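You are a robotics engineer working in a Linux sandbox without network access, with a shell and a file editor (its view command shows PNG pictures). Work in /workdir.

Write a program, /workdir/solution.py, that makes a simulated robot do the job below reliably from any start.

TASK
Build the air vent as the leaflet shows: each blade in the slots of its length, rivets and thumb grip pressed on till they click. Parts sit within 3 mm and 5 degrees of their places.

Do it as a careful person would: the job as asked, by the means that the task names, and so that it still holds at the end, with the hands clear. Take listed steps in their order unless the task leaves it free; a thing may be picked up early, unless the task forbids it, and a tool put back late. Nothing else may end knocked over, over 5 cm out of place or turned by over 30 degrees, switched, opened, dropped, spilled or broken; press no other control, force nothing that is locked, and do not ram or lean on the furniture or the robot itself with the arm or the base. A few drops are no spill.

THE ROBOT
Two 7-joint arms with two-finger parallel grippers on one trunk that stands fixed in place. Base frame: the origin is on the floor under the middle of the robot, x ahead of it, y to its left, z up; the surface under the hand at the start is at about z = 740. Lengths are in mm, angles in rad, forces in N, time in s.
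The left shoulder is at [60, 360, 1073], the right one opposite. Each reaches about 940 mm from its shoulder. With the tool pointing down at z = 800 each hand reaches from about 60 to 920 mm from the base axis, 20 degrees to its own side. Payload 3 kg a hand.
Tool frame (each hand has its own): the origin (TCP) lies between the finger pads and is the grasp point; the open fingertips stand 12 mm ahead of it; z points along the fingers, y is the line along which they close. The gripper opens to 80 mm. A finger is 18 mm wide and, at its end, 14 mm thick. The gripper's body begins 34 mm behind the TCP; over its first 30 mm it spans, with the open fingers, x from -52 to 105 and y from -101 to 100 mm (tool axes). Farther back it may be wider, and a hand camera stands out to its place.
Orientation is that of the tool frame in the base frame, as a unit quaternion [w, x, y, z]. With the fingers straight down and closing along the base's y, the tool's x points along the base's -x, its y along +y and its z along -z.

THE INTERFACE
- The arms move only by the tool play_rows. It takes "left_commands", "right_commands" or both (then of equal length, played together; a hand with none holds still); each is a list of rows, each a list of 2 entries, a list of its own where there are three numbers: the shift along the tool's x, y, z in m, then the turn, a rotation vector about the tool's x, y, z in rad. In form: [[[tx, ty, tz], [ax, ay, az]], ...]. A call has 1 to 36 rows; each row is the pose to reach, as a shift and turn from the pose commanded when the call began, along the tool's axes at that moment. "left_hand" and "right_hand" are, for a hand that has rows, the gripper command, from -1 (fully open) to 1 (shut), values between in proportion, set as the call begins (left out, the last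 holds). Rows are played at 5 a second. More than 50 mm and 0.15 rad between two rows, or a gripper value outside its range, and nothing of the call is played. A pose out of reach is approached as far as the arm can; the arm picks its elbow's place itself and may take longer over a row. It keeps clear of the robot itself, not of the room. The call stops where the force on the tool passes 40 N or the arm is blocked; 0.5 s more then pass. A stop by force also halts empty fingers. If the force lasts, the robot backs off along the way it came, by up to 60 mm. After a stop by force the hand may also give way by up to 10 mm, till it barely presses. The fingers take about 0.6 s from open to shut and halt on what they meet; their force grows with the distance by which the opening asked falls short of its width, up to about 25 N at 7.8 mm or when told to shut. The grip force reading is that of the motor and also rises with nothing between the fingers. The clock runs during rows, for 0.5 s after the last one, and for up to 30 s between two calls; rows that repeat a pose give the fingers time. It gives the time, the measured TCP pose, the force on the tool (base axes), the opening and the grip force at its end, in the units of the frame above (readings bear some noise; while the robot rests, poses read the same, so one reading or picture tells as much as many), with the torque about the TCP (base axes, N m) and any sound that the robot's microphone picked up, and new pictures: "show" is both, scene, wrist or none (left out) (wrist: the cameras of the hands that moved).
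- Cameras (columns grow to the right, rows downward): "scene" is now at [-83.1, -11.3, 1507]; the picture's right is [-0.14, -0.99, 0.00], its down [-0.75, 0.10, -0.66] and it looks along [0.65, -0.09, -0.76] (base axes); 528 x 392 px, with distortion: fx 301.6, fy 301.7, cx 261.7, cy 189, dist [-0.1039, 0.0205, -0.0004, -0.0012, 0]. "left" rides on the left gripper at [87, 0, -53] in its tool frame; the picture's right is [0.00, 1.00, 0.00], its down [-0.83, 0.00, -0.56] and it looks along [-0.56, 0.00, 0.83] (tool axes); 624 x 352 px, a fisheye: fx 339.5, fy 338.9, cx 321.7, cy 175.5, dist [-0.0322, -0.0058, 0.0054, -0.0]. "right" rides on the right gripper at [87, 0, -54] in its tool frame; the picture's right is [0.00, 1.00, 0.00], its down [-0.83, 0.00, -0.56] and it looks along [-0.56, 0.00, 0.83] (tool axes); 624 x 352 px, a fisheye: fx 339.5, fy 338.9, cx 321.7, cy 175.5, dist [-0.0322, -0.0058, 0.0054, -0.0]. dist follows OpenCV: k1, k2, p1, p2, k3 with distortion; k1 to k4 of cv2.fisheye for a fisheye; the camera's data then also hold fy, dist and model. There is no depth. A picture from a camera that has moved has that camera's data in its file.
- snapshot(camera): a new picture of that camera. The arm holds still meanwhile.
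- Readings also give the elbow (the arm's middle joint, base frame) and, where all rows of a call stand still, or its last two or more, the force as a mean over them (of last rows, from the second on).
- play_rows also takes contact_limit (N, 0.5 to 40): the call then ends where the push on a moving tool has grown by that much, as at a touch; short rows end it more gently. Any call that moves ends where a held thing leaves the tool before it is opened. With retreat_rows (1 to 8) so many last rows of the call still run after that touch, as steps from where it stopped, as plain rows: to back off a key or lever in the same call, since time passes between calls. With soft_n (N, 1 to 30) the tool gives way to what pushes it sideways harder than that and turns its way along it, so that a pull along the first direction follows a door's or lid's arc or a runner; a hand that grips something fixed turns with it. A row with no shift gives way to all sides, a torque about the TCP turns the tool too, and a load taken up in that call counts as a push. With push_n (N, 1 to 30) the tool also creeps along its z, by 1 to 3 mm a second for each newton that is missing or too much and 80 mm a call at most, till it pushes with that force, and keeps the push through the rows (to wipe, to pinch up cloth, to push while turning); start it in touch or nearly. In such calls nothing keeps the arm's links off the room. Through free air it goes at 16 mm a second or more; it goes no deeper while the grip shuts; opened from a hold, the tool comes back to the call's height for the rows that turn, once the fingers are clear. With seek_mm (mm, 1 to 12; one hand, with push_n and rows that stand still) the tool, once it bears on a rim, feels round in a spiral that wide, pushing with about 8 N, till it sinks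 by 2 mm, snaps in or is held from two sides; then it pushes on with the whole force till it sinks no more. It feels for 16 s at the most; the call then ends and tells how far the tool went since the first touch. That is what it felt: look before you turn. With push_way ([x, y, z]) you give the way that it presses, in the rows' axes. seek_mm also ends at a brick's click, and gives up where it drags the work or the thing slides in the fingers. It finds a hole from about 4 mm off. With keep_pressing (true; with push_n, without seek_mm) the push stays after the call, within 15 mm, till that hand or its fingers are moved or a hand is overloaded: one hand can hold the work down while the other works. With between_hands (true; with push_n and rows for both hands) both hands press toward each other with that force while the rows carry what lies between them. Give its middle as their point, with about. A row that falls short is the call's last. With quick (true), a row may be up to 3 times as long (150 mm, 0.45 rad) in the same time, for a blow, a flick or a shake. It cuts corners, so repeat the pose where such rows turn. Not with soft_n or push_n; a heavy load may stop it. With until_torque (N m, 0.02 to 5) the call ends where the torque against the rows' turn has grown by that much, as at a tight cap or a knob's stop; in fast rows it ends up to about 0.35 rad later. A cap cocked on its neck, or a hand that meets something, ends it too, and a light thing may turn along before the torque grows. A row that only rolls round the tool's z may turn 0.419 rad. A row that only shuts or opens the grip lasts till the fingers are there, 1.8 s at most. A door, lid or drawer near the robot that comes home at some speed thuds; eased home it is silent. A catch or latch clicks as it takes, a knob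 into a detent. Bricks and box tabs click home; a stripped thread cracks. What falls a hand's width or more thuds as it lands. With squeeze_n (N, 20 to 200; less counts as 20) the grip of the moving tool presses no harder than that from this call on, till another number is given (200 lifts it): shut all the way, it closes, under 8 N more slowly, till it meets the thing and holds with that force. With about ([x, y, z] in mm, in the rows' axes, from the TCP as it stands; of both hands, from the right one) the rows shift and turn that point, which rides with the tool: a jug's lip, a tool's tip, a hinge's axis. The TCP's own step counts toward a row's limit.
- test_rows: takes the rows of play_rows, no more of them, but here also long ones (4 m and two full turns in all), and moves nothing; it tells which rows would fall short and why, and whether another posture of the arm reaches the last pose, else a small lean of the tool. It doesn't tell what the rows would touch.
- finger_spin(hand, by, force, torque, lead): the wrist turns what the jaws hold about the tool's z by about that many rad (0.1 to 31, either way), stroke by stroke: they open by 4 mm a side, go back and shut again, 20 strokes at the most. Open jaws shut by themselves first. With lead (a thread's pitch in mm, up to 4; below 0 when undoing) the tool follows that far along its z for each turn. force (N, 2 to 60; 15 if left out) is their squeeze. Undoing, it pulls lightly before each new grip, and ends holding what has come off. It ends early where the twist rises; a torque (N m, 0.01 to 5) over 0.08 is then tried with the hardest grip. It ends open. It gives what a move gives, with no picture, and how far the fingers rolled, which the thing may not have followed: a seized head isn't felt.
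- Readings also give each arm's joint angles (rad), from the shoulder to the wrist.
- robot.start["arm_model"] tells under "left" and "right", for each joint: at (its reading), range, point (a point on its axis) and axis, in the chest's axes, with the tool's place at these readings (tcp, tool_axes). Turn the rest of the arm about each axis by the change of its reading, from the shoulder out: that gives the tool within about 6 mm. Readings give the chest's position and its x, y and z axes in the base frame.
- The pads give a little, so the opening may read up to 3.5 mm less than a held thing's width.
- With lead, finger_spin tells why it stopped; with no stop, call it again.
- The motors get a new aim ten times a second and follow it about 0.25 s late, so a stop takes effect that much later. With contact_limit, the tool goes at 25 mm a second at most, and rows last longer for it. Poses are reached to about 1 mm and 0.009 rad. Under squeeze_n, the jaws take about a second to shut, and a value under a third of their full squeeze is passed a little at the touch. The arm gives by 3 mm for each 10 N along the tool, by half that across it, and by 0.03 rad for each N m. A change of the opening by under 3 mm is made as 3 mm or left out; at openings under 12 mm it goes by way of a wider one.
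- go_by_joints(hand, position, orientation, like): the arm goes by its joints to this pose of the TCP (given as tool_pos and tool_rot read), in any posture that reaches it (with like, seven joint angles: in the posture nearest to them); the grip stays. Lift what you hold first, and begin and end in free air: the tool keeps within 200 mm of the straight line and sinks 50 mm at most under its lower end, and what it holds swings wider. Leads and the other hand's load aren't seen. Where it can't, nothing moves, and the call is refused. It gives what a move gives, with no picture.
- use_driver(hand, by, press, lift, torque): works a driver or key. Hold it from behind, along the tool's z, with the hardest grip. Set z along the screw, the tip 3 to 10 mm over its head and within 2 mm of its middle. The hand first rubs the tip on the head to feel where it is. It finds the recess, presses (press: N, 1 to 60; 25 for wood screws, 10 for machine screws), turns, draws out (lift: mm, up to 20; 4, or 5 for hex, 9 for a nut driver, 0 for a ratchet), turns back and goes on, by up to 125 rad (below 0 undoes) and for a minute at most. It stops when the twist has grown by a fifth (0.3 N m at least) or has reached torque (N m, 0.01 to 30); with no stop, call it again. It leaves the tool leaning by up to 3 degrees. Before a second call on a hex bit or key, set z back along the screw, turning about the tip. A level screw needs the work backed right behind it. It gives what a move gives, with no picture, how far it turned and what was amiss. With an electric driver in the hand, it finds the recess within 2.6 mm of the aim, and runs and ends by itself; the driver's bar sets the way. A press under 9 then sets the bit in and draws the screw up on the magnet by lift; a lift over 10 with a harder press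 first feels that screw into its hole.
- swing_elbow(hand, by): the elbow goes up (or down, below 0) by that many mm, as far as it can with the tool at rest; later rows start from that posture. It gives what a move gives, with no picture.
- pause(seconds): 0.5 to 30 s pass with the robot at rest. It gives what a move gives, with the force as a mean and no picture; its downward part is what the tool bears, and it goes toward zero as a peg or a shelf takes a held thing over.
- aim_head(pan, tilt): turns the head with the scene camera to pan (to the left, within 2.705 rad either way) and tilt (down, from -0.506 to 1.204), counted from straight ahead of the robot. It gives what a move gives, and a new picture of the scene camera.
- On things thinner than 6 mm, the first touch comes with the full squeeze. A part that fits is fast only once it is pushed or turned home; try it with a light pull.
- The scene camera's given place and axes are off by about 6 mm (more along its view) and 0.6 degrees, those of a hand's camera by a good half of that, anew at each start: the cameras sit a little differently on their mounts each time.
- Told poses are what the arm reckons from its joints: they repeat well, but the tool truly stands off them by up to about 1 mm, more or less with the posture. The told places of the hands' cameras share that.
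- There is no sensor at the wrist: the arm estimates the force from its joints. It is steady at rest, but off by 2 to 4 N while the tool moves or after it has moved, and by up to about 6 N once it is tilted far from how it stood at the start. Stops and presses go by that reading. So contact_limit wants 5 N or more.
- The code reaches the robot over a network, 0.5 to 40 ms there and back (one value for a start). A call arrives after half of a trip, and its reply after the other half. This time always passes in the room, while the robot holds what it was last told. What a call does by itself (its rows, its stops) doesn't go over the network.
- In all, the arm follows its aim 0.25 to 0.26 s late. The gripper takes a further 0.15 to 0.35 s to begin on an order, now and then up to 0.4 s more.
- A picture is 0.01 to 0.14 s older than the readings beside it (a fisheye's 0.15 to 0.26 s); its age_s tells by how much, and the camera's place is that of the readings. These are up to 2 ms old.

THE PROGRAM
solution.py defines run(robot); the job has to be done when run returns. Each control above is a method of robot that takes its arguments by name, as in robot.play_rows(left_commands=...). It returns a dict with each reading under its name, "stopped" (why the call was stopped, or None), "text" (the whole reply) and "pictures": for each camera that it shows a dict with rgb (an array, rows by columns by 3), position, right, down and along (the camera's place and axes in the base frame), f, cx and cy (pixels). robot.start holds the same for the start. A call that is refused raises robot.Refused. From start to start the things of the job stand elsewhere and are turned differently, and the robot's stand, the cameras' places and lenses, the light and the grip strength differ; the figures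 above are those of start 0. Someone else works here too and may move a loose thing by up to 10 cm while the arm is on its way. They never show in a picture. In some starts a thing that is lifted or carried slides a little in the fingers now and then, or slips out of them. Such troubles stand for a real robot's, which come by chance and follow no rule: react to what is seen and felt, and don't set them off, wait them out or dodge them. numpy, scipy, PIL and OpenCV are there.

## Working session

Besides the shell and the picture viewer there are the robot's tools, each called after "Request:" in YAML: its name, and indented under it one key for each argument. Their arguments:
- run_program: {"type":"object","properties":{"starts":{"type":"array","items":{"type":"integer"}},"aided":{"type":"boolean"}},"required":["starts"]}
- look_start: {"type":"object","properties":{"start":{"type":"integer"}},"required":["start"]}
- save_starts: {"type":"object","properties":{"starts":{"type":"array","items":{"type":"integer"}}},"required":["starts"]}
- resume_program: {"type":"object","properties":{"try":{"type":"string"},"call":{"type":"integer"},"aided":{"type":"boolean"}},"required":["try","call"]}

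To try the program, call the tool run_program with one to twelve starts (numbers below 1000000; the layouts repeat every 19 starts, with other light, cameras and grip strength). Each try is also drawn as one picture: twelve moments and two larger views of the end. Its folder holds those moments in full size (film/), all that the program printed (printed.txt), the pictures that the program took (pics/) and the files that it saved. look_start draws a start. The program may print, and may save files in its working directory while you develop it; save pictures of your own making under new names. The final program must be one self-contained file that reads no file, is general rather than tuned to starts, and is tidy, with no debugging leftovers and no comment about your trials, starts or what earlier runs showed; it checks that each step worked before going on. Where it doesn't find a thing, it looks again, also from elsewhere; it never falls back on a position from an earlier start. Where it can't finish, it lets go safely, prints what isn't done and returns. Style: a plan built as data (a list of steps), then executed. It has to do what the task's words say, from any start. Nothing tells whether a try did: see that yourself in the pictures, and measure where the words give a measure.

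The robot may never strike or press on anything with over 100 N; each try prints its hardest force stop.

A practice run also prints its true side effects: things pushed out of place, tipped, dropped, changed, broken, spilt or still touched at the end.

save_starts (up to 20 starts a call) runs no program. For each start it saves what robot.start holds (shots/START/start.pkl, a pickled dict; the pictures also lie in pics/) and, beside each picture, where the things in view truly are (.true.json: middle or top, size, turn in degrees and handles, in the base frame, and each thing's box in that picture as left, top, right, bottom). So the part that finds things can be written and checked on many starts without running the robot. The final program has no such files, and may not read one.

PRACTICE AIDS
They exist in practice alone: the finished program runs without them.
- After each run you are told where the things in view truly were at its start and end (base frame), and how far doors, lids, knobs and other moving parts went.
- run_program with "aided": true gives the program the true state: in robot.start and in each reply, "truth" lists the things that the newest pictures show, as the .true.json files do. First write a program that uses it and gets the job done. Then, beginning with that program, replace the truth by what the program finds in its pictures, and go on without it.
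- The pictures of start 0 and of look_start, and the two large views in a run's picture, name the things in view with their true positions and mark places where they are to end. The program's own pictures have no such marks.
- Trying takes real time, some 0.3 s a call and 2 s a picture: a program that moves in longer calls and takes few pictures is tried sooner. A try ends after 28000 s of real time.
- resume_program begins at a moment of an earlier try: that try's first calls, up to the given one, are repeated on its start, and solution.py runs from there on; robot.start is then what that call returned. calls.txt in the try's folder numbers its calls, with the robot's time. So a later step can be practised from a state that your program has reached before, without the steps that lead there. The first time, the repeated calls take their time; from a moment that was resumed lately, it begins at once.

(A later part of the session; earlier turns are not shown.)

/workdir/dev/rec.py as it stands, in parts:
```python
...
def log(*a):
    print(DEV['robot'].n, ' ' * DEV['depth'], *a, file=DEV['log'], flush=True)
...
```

```bash
cd /workdir; cat > dev/lg.sh <<'E'
#!/bin/bash
# lg.sh run from to
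awk -v a=${2:-0} -v b=${3:-99999} '$1>=a && $1<=b' /workdir/runs/$1/log.txt | grep -v 'spot True frame' | sed -e 's/stopped in row \([0-9]*\) (\(.\)[a-z]* hand): the force on the tool changed[^[]*/touch \1 \2 /' -e 's/  */ /g' -e 's/black //; s/ mm blade//g' | cut -c1-${4:-170}
E
chmod +x dev/lg.sh; dev/lg.sh 012_start1 0 200; tail -n1 runs/012_start*/log.txt
```

```text
20 calibrate left 0.92/306 [ 5.33 1.77 -9.02 -2.92 1.01 1.72]
20 calibrate right 0.99/306 [ 0.95 -1.02 -3.51 0.52 0.39 -0.64]
29 calibrate right 0.82/2479 [ 1.12 -1.03 -3.24 0.5 -2.36 -0.92]
39 calibrate left 0.92/2521 [ 5.35 1.45 -9.05 -4.62 1.52 -0.39]
39 survey frame@(494.0,15.4,754.0 -1.2); leaflet@(761.0,-108.7,747.4 -3.1); blade rack@(543.5,251.0,740.0 77.4); rivet stand@(621.0,-321.5,740.0 0.0); keeper rail@(573.5,
51 spot True blade rack@(544.7,251.8,740.0 77.5) 0.96/882
51 sort_blades ['153', '177', '137', '161', '185', '145', '169'][[0.35 0.39 0.35 0.67 0.44 0.39 0.43] [0.4 0.39 0.45 0.74 0.46 0.5 0.55]]
51 pick left cost 0.2 w4 (524.6,281.3,773.1 77.5) tilt 0.00 185@(519.3,257.4,758.0 77.5)
54 spot True 185@(519.6,257.0,758.0 77.6) 0.76/254
60 insert left cost 0.1 w4 (519.7,74.9,768.1 -1.2) tilt 0.00 185
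66 gauge_seat right (494.9,14.7,753.9 -1.2) slip [ 0.9 -0.1 -1.1 1.1 -0.9 0.7] 0.75/439
75 gauge_seat right (494.7,14.8,754.0 -1.2) slip [ 0.4 -0.1 -0.7 2.9 1.7 1.4] 0.72/416
80 >> play_rows touch 32 l [[-1.9, -1.6, 2.8], [2.4, -0.3, -1.0]]
80 lower [ 0.1 -0. -0.7 2.7 4.3 -1.6] click False force [-1.9 -1.6 2.8] width 2.6
88 misfit 3.89 [ 0.1 -0. 1.5 -13.2 -25. 1.9] 0.57/587
88 tamp left 185@(496.0,74.2,753.5 -1.0) black 185 (520.1,74.3,766.3 -1.1)
97 misfit 0.62 [ 0.1 0.3 0.1 21.3 -3.1 -0.9] 0.71/561
97 pick left cost 0.2 w4 (599.9,260.5,773.1 77.5) tilt 0.00 177@(595.4,240.5,758.0 77.5)
100 spot True 177@(595.5,241.2,758.0 77.5) 0.73/244
109 insert left cost 0.1 w4 (515.8,53.8,768.1 -1.1) tilt 0.00 177
116 gauge_seat right (494.8,14.8,754.1 -1.2) slip [-0.9 0.1 0.8 0.9 22.4 -1.1] 0.57/421
125 gauge_seat right (495.1,14.7,754.2 -1.2) slip [-0.8 0.1 0.3 0.8 8.7 -1.9] 0.55/415
127 >> play_rows touch 22 l [[-2.0, -0.4, 2.4], [2.0, 0.7, -1.9]]
127 TROUBLE in lower the 177 met something 7 mm above its seat
127 recover
130 insert left cost 0.1 w4 (516.9,53.9,768.2 -1.1) tilt 0.01 177
136 gauge_seat right (494.8,14.7,753.9 -1.2) slip [-0.9 0.1 -0.3 1.7 4. -1.5] 0.79/422
145 gauge_seat right (495.2,14.8,754.3 -1.2) slip [-0.7 0. -0.2 2.2 8.1 -0.9] 0.60/403
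150 >> play_rows touch 22 l [[-3.7, -2.7, -0.5], [2.9, 1.4, -1.1]]
150 TROUBLE in lower the 177 met something 6 mm above its seat
150 recover
153 insert left cost 0.1 w4 (516.8,53.8,767.8 -1.1) tilt 0.01 177
159 gauge_seat right (495.0,14.7,753.9 -1.2) slip [-0.3 0. 0.6 3.3 19.3 -0.6] 0.62/423
168 gauge_seat right (495.1,14.9,754.2 -1.2) slip [-0.8 -0.1 0.2 2.7 7.5 -0.3] 0.58/407
173 >> play_rows touch 18 l [[-3.5, -3.5, 2.1], [2.8, 0.7, -1.0]]
173 TROUBLE in lower the 177 met something 7 mm above its seat
173 recover
176 insert left cost 0.1 w4 (516.9,53.9,768.1 -1.1) tilt 0.01 177
182 gauge_seat right (495.0,14.7,754.0 -1.3) slip [-0.8 -0.1 -0.1 3.5 5.9 0.3] 0.78/424
191 gauge_seat right (495.2,14.8,754.0 -1.2) slip [-0.4 -0.1 -0.4 4.5 12.6 0.4] 0.63/406
196 >> play_rows touch 31 l [[-1.5, -2.9, 1.3], [2.8, 0.2, -1.4]]
196 lower [ 0.1 -0. -0.9 -5.1 6.1 -0.8] click False force [-1.5 -2.9 1.3] width 2.3
==> runs/012_start1/log.txt <==
325  END real 408 cpu 41 sim 456.1

==> runs/012_start4/log.txt <==
495  END real 616 cpu 70 sim 718.4
```

```bash
cd /workdir; dev/lg.sh 012_start4 200 500; grep 'spot True frame' runs/012_start4/log.txt | awk '{print $1,$4,$5,$6}' | sed 's/frame@//' | awk 'NR%3==0' | tr '\n' ' '
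```

```text
206 misfit 0.65 [ 0.1 0.3 -0.1 3.2 2.6 2.8] 0.92/402
206 pick left cost 0.1 w4 (636.8,373.7,773.1 78.1) tilt 0.00 153@(635.0,365.4,758.0 78.1)
209 spot True 153@(635.1,366.2,758.0 77.8) 0.75/187
215 insert left cost 0.1 w4 (577.8,131.9,768.1 141.9) tilt 0.00 153
221 gauge_seat right (572.1,111.5,753.8 141.9) slip [-0.7 0.1 -0.2 -3. -5.5 -0.4] 0.70/380
227 gauge_seat right (572.3,111.1,753.6 142.0) slip [-0.8 0.1 -0.1 -6.3 -6.2 -1.6] 0.64/345
232 >> play_rows touch 21 l [[-1.1, -1.1, 1.0], [-0.7, 0.3, -1.1]]
232 TROUBLE in lower the 153 met something 7 mm above its seat
232 recover
235 insert left cost 0.1 w4 (577.3,132.4,768.1 141.9) tilt 0.01 153
241 gauge_seat right (572.2,111.4,753.7 141.9) slip [ -0.5 0.2 -0. -8.7 -10.2 -1.5] 0.69/381
250 gauge_seat right (572.2,111.1,753.7 141.9) slip [ -0.8 0.1 0.2 -12. -10.4 -1.3] 0.70/352
255 >> play_rows touch 32 l [[-1.0, 0.0, 1.8], [-0.3, 1.0, -1.5]]
255 lower [ 0.4 -0. -0.7 -3.1 -0.9 0.6] click False force [-1. 0. 1.8] width 2.3
263 misfit 0.79 [ -0.3 -0.3 0.5 -14.4 0.9 0.3] 0.85/382
263 pick left cost 0.1 w4 (508.8,396.7,773.1 78.1) tilt 0.00 145@(507.8,392.3,758.0 78.1)
266 spot True 145@(507.9,393.4,758.0 77.9) 0.88/175
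275 insert left cost 0.1 w4 (592.1,144.2,768.1 142.2) tilt 0.00 145
281 gauge_seat right (571.2,109.8,753.7 142.1) slip [-0.4 0.1 -0.1 -1.2 -3. -1.3] 0.71/367
290 gauge_seat right (571.1,109.8,753.9 142.1) slip [-0.6 0. -0.1 -1.9 -4.1 -0.1] 0.73/315
295 >> play_rows touch 33 l [[-0.3, 0.4, 0.3], [-0.7, 0.5, -2.5]]
295 lower [-0.3 0.4 -0.5 3.2 -2. 3.2] click False force [-0.3 0.4 0.3] width 2.3
303 misfit 2.24 [ -0.2 -0.4 -1.3 -22.4 -11.9 -0.8] 0.66/350
303 tamp left 145@(594.7,139.9,750.7 142.3) black 145 (591.6,144.5,767.0 142.1)
315 misfit 0.61 [ 0. -0.2 -0.2 15.2 4.5 -1. ] 0.82/358
315 pick left cost 0.1 w4 (584.3,376.6,773.1 78.1) tilt 0.00 137@(584.1,376.1,758.0 78.1)
318 spot True 137@(584.3,377.1,758.0 77.8) 0.89/166
327 insert left cost 0.1 w4 (606.3,155.9,768.1 142.3) tilt 0.00 137
333 gauge_seat right (569.9,108.3,753.8 142.3) slip [-1.1 0.1 -1.2 -4.5 -5.6 -0.3] 0.74/293
342 gauge_seat right (569.9,108.3,754.0 142.3) slip [-0.9 0.1 -1.2 -8.5 -2.4 -1.4] 0.73/271
347 lower [ 0.1 0.2 -0.5 -1.6 1.1 2.6] click False force [-1.1 0.5 5.2] width 2.5
355 misfit 4.50 [-0.4 -0.3 -1.6 -5. 42.1 3.5] 0.65/404
355 tamp left 137@(606.7,153.7,750.4 142.5) black 137 (605.5,156.6,765.9 142.2)
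367 misfit 1.87 [ 0.3 -0.2 -1.5 4.7 -4.6 -1.3] 0.83/398
367 locate keeper rail@(576.0,-101.5,744.5 43.4)
374 spot True keeper rail@(576.4,-102.2,744.5 43.1) 0.79/550 0.79/550 0.34/550
374 pick right cost 0.1 w16 (576.4,-102.2,757.1 -136.9) tilt 0.00 keeper rail@(576.4,-102.2,744.5 43.1)
377 spot True keeper rail@(575.7,-102.6,744.5 43.0) 0.99/207
386 insert right cost 0.1 w16 (633.4,56.7,775.8 -116.4) tilt 0.00 first keeper rail
392 gauge_seat left (568.8,106.1,753.6 142.3) slip [-0.4 -0.1 0.6 0.7 1.5 1.3] 0.74/370
401 gauge_seat left (569.0,106.2,753.9 142.3) slip [-0.7 -0.1 0.7 1.6 -5. 0.5] 0.67/298
406 lower [-0.4 0.2 -2. 1. 3.7 0.6] click False force [-1.2 -0.4 0.8] width 14.7
414 misfit 0.67 [-0.1 0.2 0.5 10.9 -1.2 -3.3] 0.83/477
414 locate keeper rail@(341.0,-101.5,744.5 65.1)
420 spot True keeper rail@(343.6,-99.9,744.5 64.1) 0.84/542 0.84/542 0.29/488
420 pick left cost 0.1 w16 (343.6,-99.9,757.1 64.1) tilt 0.00 keeper rail@(343.6,-99.9,744.5 64.1)
424 spot True keeper rail@(344.2,-99.0,744.5 63.9) 0.97/197
433 insert left cost 0.1 w16 (504.8,155.6,775.8 41.0) tilt 0.00 second keeper rail
439 gauge_seat right (569.4,107.1,753.7 142.2) slip [-0.7 0. -0.3 1.2 -2.3 -0. ] 0.70/403
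448 gauge_seat right (569.5,106.9,754.1 142.2) slip [-0.6 0. -0.3 1. 0.5 0.5] 0.80/274
450 >> play_rows touch 15 l [[0.7, -1.3, 1.6], [1.2, 0.0, -1.3]]
450 lower [-0. 0.5 -3.3 -1.2 0.5 0.6] click False force [ 0.7 -1.3 1.6] width 14.7
458 misfit 1.10 [ -0.1 0.1 0.5 -25.1 3.8 -4.1] 0.83/492
458 locate rivet@(683.5,-84.0,746.5 75.0)
466 spot True rivet@(682.9,-83.8,746.5 72.3) 0.85/188 0.85/188 0.45/183
466 pick right cost 4.2 w5.4 (668.3,-79.1,754.1 162.3) tilt 0.00 rivet@(682.9,-83.8,746.5 72.3)
469 spot True rivet@(682.6,-83.8,746.5 72.0) 0.95/97
478 hand_over right cost 0.0 w5.4 (360.0,0.0,805.0 -90.0) tilt 0.79 left cost 0.0 w13 (0.0,0.0,9.6 180.0) tilt 0.00
479 REFUSED go_by_joints it found no way there; nothing moved
479 TROUBLE in hand_over the right arm refused a move: it found no way there; nothing moved
479 recover
481 hand_over right cost 0.0 w5.4 (360.0,0.0,805.0 -90.0) tilt 0.79 left cost 0.0 w13 (0.0,0.0,9.6 180.0) tilt 0.00
482 REFUSED go_by_joints it found no way there; nothing moved
482 TROUBLE in hand_over the right arm refused a move: it found no way there; nothing moved
482 recover
484 hand_over right cost 0.0 w5.4 (360.0,0.0,805.0 -90.0) tilt 0.79 left cost 0.0 w13 (0.0,0.0,9.6 180.0) tilt 0.00
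485 REFUSED go_by_joints it found no way there; nothing moved
485 TROUBLE in hand_over the right arm refused a move: it found no way there; nothing moved
485 recover
487 hand_over right cost 0.0 w5.4 (360.0,0.0,805.0 -90.0) tilt 0.79 left cost 0.0 w13 (0.0,0.0,9.6 180.0) tilt 0.00
488 REFUSED go_by_joints it found no way there; nothing moved
488 TROUBLE in hand_over the right arm refused a move: it found no way there; nothing moved
488 recover
490 hand_over right cost 0.0 w5.4 (360.0,0.0,805.0 -90.0) tilt 0.79 left cost 0.0 w13 (0.0,0.0,9.6 180.0) tilt 0.00
491 REFUSED go_by_joints it found no way there; nothing moved
491 TROUBLE in hand_over the right arm refused a move: it found no way there; nothing moved
491 recover
493 recover
495 END real 616 cpu 70 sim 718.4
89 (576.3,116.5,754.0 141.9) 0.93/1218 129 (574.5,114.0,754.0 141.6) 0.94/1206 169 (573.2,112.5,754.0 141.8) 0.97/1104 206 (572.2,110.9,754.0 141.9) 0.96/1044 241 (572.2,111.1,754.0 142.0) 0.94/1000 281 (571.2,109.6,754.0 142.1) 0.95/1020 315 (570.0,108.2,754.0 142.3) 0.95/981 355 (569.5,106.2,754.0 142.3) 0.90/989 401 (569.2,106.2,754.0 142.2) 0.93/547 448 (569.1,106.8,754.0 142.1) 0.75/374 
```

```bash
cd /workdir && ls && ls dev dev/src && wc -l dev/src/* && cat dev/src/10_geometry* dev/src/20_arm* dev/src/30_shapes*
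```

```text
__pycache__
dev
dump.py
pics
runs
shots
solution.py
start0
dev:
base.py
build.sh
c1.py
c10.py
c11.py
c12.py
c2.py
c3.py
c4.py
c5.py
c6.py
c7.py
c8.py
c9.py
cal0.pkl
dv.py
e0.py
e1.py
e2.py
e3.py
ed.py
layouts.pkl
lg.sh
lib.py
rec.py
rp.py
sheet.py
src
t1.py
t2.py
t3.py
t4.py
t5.py
t6.py
t7.py
t8.py
t9.py
vis.py

dev/src:
10_geometry.py
20_arm.py
30_shapes.py
35_kinds.py
40_sight.py
50_hand.py
60_bench.py
65_eyes.py
70_ways.py
80_work.py
90_plan.py
  162 dev/src/10_geometry.py
  118 dev/src/20_arm.py
  108 dev/src/30_shapes.py
  190 dev/src/35_kinds.py
  290 dev/src/40_sight.py
  115 dev/src/50_hand.py
  126 dev/src/60_bench.py
  336 dev/src/65_eyes.py
  144 dev/src/70_ways.py
  317 dev/src/80_work.py
   40 dev/src/90_plan.py
 1946 total
"""Builds the air vent: seven blades, two keeper rails, four push rivets and the thumb grip.

Lengths are in mm, angles in rad; a pose is a 4 x 4 matrix in the base frame.
"""
import functools
import heapq
import itertools
from dataclasses import dataclass, field

import cv2
import numpy as np
from scipy.optimize import linear_sum_assignment
from scipy.spatial.transform import Rotation

X, Y, Z = np.eye(3)
TABLE = 740.0


class Trouble(Exception):
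    """A step did not work out; it may be tried again."""


# ---------------------------------------------------------------- poses

def pose(place=(0, 0, 0), axes=None):
    out = np.eye(4)
    out[:3, 3] = place
    if axes is not None:
        out[:3, :3] = axes
    return out


def shift(x=0.0, y=0.0, z=0.0):
    return pose((x, y, z))


def turn(axis, angle=1.0):
    return pose(axes=Rotation.from_rotvec(np.asarray(axis, float) * angle).as_matrix())


def flat(x, y, z, yaw):
    return shift(x, y, z) @ turn(Z, yaw)


def inverse(t):
    return pose(-t[:3, :3].T @ t[:3, 3], t[:3, :3].T)


def carry(t, points):
    return np.asarray(points, float) @ t[:3, :3].T + t[:3, 3]


def nudge(step):
    """The pose for a shift and a rotation vector."""
    return pose(step[:3], Rotation.from_rotvec(step[3:6]).as_matrix())


def step_between(a, b):
    """Shift and rotation vector from a to b, in a's axes."""
    d = inverse(a) @ b
    return np.r_[d[:3, 3], Rotation.from_matrix(d[:3, :3]).as_rotvec()]


def apart(a, b):
    """Distance and angle between two poses."""
    step = step_between(a, b)
    return np.linalg.norm(step[:3]), np.linalg.norm(step[3:])


def between(a, b, stride, swing):
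    """Poses along the straight way from a to b, b included."""
    step = step_between(a, b)
    count = int(max(1, np.ceil(np.linalg.norm(step[:3]) / stride), np.ceil(np.linalg.norm(step[3:]) / swing)))
    return [a @ nudge(step * (k + 1) / count) for k in range(count)]


def lifted(t, height):
    return shift(z=height) @ t


def heading(vector):
    return float(np.arctan2(vector[1], vector[0]))


def unit(vector):
    return vector / (np.linalg.norm(vector, axis=-1, keepdims=True) + 1e-12)


def squared_up(axes):
    u, _, vt = np.linalg.svd(axes)
    return u @ vt


# ---------------------------------------------------------------- clearance

class Blocks:
    """Rounded boxes: poses (..., n, 4, 4), half sizes (n, 3) and radii (n)."""

    def __init__(self, poses, halves, radii):
        self.poses, self.halves, self.radii = poses, halves, radii

    @staticmethod
    def of(*boxes):
        """Each box is (low corner, high corner) or (low corner, high corner, radius)."""
        low, high = (np.array([box[k] for box in boxes], float) for k in (0, 1))
        radii = np.array([box[2] if len(box) > 2 else 0.0 for box in boxes])
        return Blocks(np.array([pose(p) for p in (low + high) / 2]), np.abs(high - low) / 2, radii)

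    @staticmethod
    def join(groups):
        lead = np.broadcast_shapes(*(g.poses.shape[:-3] for g in groups))
        poses = [np.broadcast_to(g.poses, lead + g.poses.shape[-3:]) for g in groups]
        return Blocks(np.concatenate(poses, axis=-3), np.vstack([g.halves for g in groups]),
                      np.concatenate([g.radii for g in groups]))

    def at(self, t):
        return Blocks(np.asarray(t)[..., None, :, :] @ self.poses, self.halves, self.radii)

    def grown(self, margin):
        return Blocks(self.poses, self.halves, self.radii + margin)

    def corners(self):
        signs = np.array(list(itertools.product((-1, 1), repeat=3)))
        return np.array([carry(t, signs * (half + radius)) for t, half, radius in zip(self.poses, self.halves, self.radii)])

    def gap(self, other, limit=30.0):
        """The least distance to the other blocks (below 0: they overlap), told up to limit."""
        lead = np.broadcast_shapes(self.poses.shape[:-3], other.poses.shape[:-3])
        a, b = (np.broadcast_to(g.poses, lead + g.poses.shape[-3:]).reshape(-1, len(g.radii), 4, 4)
                for g in (self, other))
        offset = b[:, None, :, :3, 3] - a[:, :, None, :3, 3]
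        inside = np.abs(np.einsum('nijk,njkl->nijl', offset, b[..., :3, :3])) - other.halves
        rough = (np.linalg.norm(np.maximum(inside, 0), axis=-1) - other.radii
                 - (np.linalg.norm(self.halves, axis=1) + self.radii)[:, None])
        n, i, j = np.nonzero(rough < limit)
        axes_a, axes_b, offset = a[n, i, :3, :3].swapaxes(1, 2), b[n, j, :3, :3].swapaxes(1, 2), offset[n, i, j]
        crossed = np.cross(axes_a[:, :, None], axes_b[:, None, :]).reshape(-1, 9, 3)
        ways = unit(np.concatenate([axes_a, axes_b, crossed, offset[:, None]], axis=1))
        spread = (np.abs(ways @ axes_a.swapaxes(1, 2)) @ self.halves[i, :, None]
                  + np.abs(ways @ axes_b.swapaxes(1, 2)) @ other.halves[j, :, None])
        gaps = (np.abs(ways @ offset[..., None]) - spread)[..., 0]
        gaps[np.linalg.norm(ways, axis=-1) < 0.5] = -np.inf
        least = np.full(len(a), float(limit))
        np.minimum.at(least, n, gaps.max(axis=1) - self.radii[i] - other.radii[j])
        return least.reshape(lead)

    def hide(self, eye, points, slack=0.3):
        """Which points lie behind these blocks as seen from the place eye."""
        axes, offsets = self.poses[:, :3, :3], eye - self.poses[:, :3, 3]
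        halves = self.halves + self.radii[:, None]
        rays = unit(points - eye)
        nearest = -rays @ offsets.T
        n, m = np.nonzero((offsets ** 2).sum(axis=1) - np.maximum(nearest, 0) ** 2 < (halves ** 2).sum(axis=1))
        start = np.einsum('mk,mkl->ml', offsets, axes)[m]
        way = np.einsum('nk,nkl->nl', rays[n], axes[m]) + 1e-12
        first, second = (-halves[m] - start) / way, (halves[m] - start) / way
        enter, leave = np.minimum(first, second).max(axis=1), np.maximum(first, second).min(axis=1)
        hidden = np.zeros(len(points), bool)
        hidden[n[(enter < leave) & (leave > 0) & (enter < np.linalg.norm(points[n] - eye, axis=1) - slack)]] = True
        return hidden


# ---------------------------------------------------------------- the arms

FINGERTIP = 12.4
POINTING_DOWN = turn(Y, np.pi)
CAMERA_MOUNT = pose((86.6, 0, -53.4), squared_up(np.array([[0, -.8264, -.563], [1, 0, 0], [0, -.563, .8264]])))
HAND_BODY = Blocks.join([
    Blocks.of(((-16, -95, -60), (16, 95, -40), 6), ((-20, -92, -92), (20, 92, -60), 11),
              ((-53, -20, -86), (-25, 20, -46)), ((0, 0, -175), (0, 0, -140), 48),
              ((20, -8, -102), (80, 8, -70))),
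    Blocks.of(((-15, -15, -28), (15, 15, 1))).at(CAMERA_MOUNT)])
EASY_POSTURE = np.array([0.0, 0.0, 0.25, 2.0, 0.0, 0.9, -0.8])
POSTURE_WEIGHTS = np.array([0.15, 0.15, 1.0, 0.1, 0.25, 0.1, 0.05])


@functools.lru_cache(maxsize=200)
def finger_blocks(opening):
    half = opening / 2
    return Blocks.of(*[box for s in (-1, 1) for box in (
        ((-6, s * half, 9), (6, s * (half + 14), FINGERTIP)),
        ((-9.5, s * half, -5), (9.5, s * (half + 14), 9.5)),
        ((-10, s * (half + 8), -13), (10, s * (half + 20), -5)),
        ((-10.5, s * (half + 8), -36), (10.5, s * (half + 27), -13)))])


def hand_blocks(opening):
    return Blocks.join([finger_blocks(opening), HAND_BODY])


def tool_pose(place, yaw, pitch=0.0):
    """The fingers point down; at yaw 0 the camera looks ahead, and more pitch raises its view."""
    return pose(place) @ turn(Z, yaw) @ turn(Y, -pitch) @ POINTING_DOWN


def viewing_pose(target, distance, yaw, pitch=0.0):
    """The tool pose that has target in the middle of the hand camera's picture."""
    tool = tool_pose((0, 0, 0), yaw, pitch)
    return pose(np.asarray(target, float) - carry(tool @ CAMERA_MOUNT, distance * Z)) @ tool


class Arm:
    """Kinematics of one arm; every method takes many postures or poses at once."""

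    def __init__(self, model, chest):
        self.rest = np.array(model['at'])
        self.low, self.high = np.array(model['range']).T
        self.points = carry(chest, model['point'])
        self.axes = unit(np.array(model['axis']) @ chest[:3, :3].T)
        self.tool = chest @ pose(model['tcp'], squared_up(np.array(model['tool_axes']).T))
        self.shoulder = self.points[0]

    def chain(self, q):
        """Tool poses, and the joints' points and axes, for the postures q (n, 7)."""
        t = np.tile(np.eye(4), (len(q), 1, 1))
        points, axes = np.empty((2, len(q), 7, 3))
        for k, (point, axis) in enumerate(zip(self.points, self.axes)):
            points[:, k] = t[:, :3, :3] @ point + t[:, :3, 3]
            axes[:, k] = t[:, :3, :3] @ axis
            angle = (q[:, k] - self.rest[k])[:, None, None]
            skew = np.cross(np.eye(3), axis)
            joint = np.tile(np.eye(4), (len(q), 1, 1))
            joint[:, :3, :3] += np.sin(angle) * skew + (1 - np.cos(angle)) * (skew @ skew)
            joint[:, :3, 3] = point - joint[:, :3, :3] @ point
            t = t @ joint
        return t @ self.tool, points, axes

    def follow(self, goals, q, ease=0.0, rounds=8):
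        """Postures that reach the goals from q, and which of them do; ease draws them to an easy posture."""
        q = np.array(q, float)
        for k in range(rounds + 1):
            tools, points, axes = self.chain(q)
            error = np.hstack([(goals[:, :3, 3] - tools[:, :3, 3]) / 400, Rotation.from_matrix(
                goals[:, :3, :3] @ tools[:, :3, :3].swapaxes(1, 2)).as_rotvec()])
            if k == rounds:
                break
            jacobian = np.concatenate([np.cross(axes, tools[:, None, :3, 3] - points) / 400, axes], axis=2)
            solver = jacobian @ np.linalg.inv(jacobian.swapaxes(1, 2) @ jacobian + 2e-4 * np.eye(6))
            wish = (EASY_POSTURE - q) * POSTURE_WEIGHTS
            wish += 3 * (np.maximum(self.low + 0.5 - q, 0) - np.maximum(q - self.high + 0.5, 0))
            wish *= ease if k < rounds - 4 else 0.0
            move = wish + (solver @ (error - np.einsum('nk,nkl->nl', wish, jacobian))[..., None])[..., 0]
            move *= np.minimum(1, 0.4 / (np.abs(move).max(axis=1, keepdims=True) + 1e-9))
            q = np.clip(q + move, self.low, self.high)
        return q, np.linalg.norm(error, axis=1) < 0.003

    def solve(self, goals):
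        """Easy postures for the goals, with their room to spare (rad; below 0: out of reach)."""
        goals = np.asarray(goals)
        q = np.tile(EASY_POSTURE, (len(goals), 1))
        q[:, 0] = self.rest[0] + self.axes[0, 2] * (
            np.arctan2(*(goals[:, 1::-1, 3] - self.shoulder[1::-1]).T) - heading(self.tool[:3, 3] - self.shoulder))
        q[:, 2] = 0
        tools, _, axes = self.chain(q)
        twist = Rotation.from_matrix(goals[:, :3, :3] @ tools[:, :3, :3].swapaxes(1, 2)).as_quat()
        roll = 2 * np.arctan2((twist[:, :3] * axes[:, 6]).sum(axis=1), twist[:, 3])
        q[:, 6] = np.clip(q[:, 6] + (roll + np.pi) % (2 * np.pi) - np.pi, self.low[6], self.high[6])
        q, reached = self.follow(goals, q, ease=0.5, rounds=26)
        return q, np.where(reached, self.room(q), -1.0)

    def room(self, q):
        """How far the postures are from a joint's end or a stretched elbow."""
        return np.minimum(np.minimum(q - self.low, self.high - q).min(axis=1), q[:, 3] - 0.55)

    def links(self, q):
        """Blocks round the upper arm, forearm and wrist."""
        tools, points, axes = self.chain(q)
        ends = [(points[:, 1], points[:, 3], 75), (points[:, 3], points[:, 5], 70),
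                (points[:, 5] - 55 * axes[:, 5], points[:, 5] + 55 * axes[:, 5], 52)]
        back = unit(points[:, 6] - tools[:, :3, 3])
        ends.append((points[:, 6] + 70 * back, points[:, 6] + 145 * back, 50))
        poses = np.tile(np.eye(4), (len(q), len(ends), 1, 1))
        for k, (a, b, _) in enumerate(ends):
            along = unit(b - a)
            across = unit(np.cross(along, [0.31, 0.57, 0.76]))
            poses[:, k, :3] = np.stack([along, across, np.cross(along, across), (a + b) / 2], axis=-1)
        halves = np.array([[np.linalg.norm(b[0] - a[0]) / 2, 0, 0] for a, b, _ in ends])
        return Blocks(poses, halves, np.array([radius for _, _, radius in ends], float))


# ---------------------------------------------------------------- outlines

@dataclass
class Outline:
    """Points on a thing's edges, each with its direction and the normals of the two faces that meet there."""
    points: np.ndarray
    along: np.ndarray
    faces: np.ndarray
    sharp: np.ndarray
    bright: np.ndarray

    @staticmethod
    def edge(a, b, first, second, sharp=True, bright=False, step=2.0, trim=0.9):
        """An edge that is not sharp shows only as a silhouette; bright: the first face is the lighter side."""
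        a, b = np.array(a, float), np.array(b, float)
        length = np.linalg.norm(b - a)
        count = max(1, round((length - 2 * trim) / step))
        spots = length / 2 + ((np.arange(count) + 0.5) / count - 0.5) * max(length - 2 * trim, 0)
        along = np.tile(unit(b - a), (count, 1))
        return Outline(a + spots[:, None] * along, along, np.tile(unit(np.array([first, second], float)), (count, 1, 1)),
                       np.full(count, sharp), np.full(count, bright))

    @staticmethod
    def join(pieces):
        return Outline(*(np.concatenate(column) for column in zip(*(vars(piece).values() for piece in pieces))))

    @staticmethod
    def rim(corners, z, up=1, **style):
        """The border of a level face; its corners run anticlockwise, or clockwise round an opening."""
        return Outline.join([Outline.edge((*a, z), (*b, z), up * Z, (b[1] - a[1], a[0] - b[0], 0), **style)
                             for a, b in zip(corners, [*corners[1:], corners[0]])])

    @staticmethod
    def hole(x, y, z, radius, up=1):
        corners = [(x + radius * np.cos(a), y - radius * np.sin(a)) for a in np.arange(12) * np.pi / 6]
        return Outline.rim(corners, z, up, bright=True)

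    @staticmethod
    def prism(corners, low, high, **style):
        pieces = [Outline.rim(corners, high, **style), Outline.rim(corners, low, -1, **style)]
        for before, corner, after in zip(*(np.roll(corners, k, axis=0) for k in (1, 0, -1))):
            first, second = (np.cross((*way, 0), Z) for way in (corner - before, after - corner))
            if np.cross(first, second)[2] > 0:
                pieces.append(Outline.edge((*corner, low), (*corner, high), first, second, **style))
        return Outline.join(pieces)

    @staticmethod
    def bevel(x, y, z, size):
        """The silhouettes of a bevelled top face at the height z."""
        pieces = []
        for k, (out, side) in enumerate(((x, y), (y, x)) * 2):
            for inset, first in ((0, X), (size, Z)):
                a, b = ((out - inset, s * (side - inset), z - size + inset) for s in (-1, 1))
                pieces.append(Outline.edge(a, b, first, X + Z, False, step=1).at(turn(Z, k * np.pi / 2)))
        return Outline.join(pieces)

    @staticmethod
    def lathe(profile, sides=32):
        """A turned part; the profile lists (radius, z) from the bottom up."""
        normals = unit(np.array([(b[1] - a[1], 0, a[0] - b[0]) for a, b in itertools.pairwise(profile)]))
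        half = turn(Z, np.pi / sides)[:3, :3]
        pieces = []
        for (r, z), (r2, z2), normal, following in zip(profile, profile[1:], normals, [*normals[1:], None]):
            if z2 > z:
                pieces.append(Outline.edge((r, 0, z), (r2, 0, z2), half.T @ normal, half @ normal, False, step=1, trim=0.5))
            if following is not None and np.cross(following, normal)[1] > 0:
                pieces.append(Outline.edge((r2, -0.1, z2), (r2, 0.1, z2), normal, following, normal @ following < 0.3))
        return Outline.join([Outline.join(pieces).at(turn(Z, 2 * np.pi * k / sides)) for k in range(sides)])

    def at(self, t):
        axes = t[:3, :3].T
        return Outline(carry(t, self.points), self.along @ axes, self.faces @ axes, self.sharp, self.bright)

    def bevelled(self, size):
        """The outline with its points in the middles of bevels of that size."""
        return Outline(self.points - size / 2 * self.faces.sum(axis=1), self.along, self.faces, self.sharp, self.bright)

    def only(self, keep):
        return Outline(*(column[keep] for column in vars(self).values()))

    def turned_to(self, eyes):
        """Which points show from the places eyes (..., 3), leaving aside what may hide them."""
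        facing = np.einsum('...nk,nfk->...nf', unit(eyes[..., None, :] - self.points), self.faces)
        silhouette = (facing[..., 0] > 0) != (facing[..., 1] > 0)
        crease = self.sharp & (facing.min(axis=-1) > 0.17)
        return np.where(self.bright, facing[..., 0] > 0.05, silhouette | crease)

    def outward(self):
        """The way out of the first face across the edge."""
        first, second = self.faces[:, 0], self.faces[:, 1]
        return unit(second - first * (first * second).sum(axis=1, keepdims=True))


def finger_outline(opening):
    """The edges of the dark pads and of the metal behind them, as the hand's own camera sees them."""
    pieces = []
    for s in (-1, 1):
        inner, joint, outer = (s * (opening / 2 + depth) for depth in (1.0, 9.02, 13.9))
        front, root, tip = 9.6, -5.4, 8.33
        pieces += [Outline.edge((front, joint, root), (front, joint, tip), X, -s * Y, bright=True, step=1, trim=1.5),
                   Outline.edge((front, joint, root), (-front, joint, root), -Z, -s * Y, bright=True, step=1, trim=2),
                   Outline.edge((front, inner, tip), (front, joint, tip), X, Z, step=1),
                   Outline.edge((9.92, joint, tip), (9.92, outer, tip), X, Z, step=1),
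                   Outline.edge((9.92, outer, root), (9.92, outer, tip), X, s * Y, step=1, trim=1.5),
                   Outline.edge((-front, inner, root), (-front, joint, root), -Z, -X, step=1, trim=1.5)]
    return Outline.join(pieces)
```

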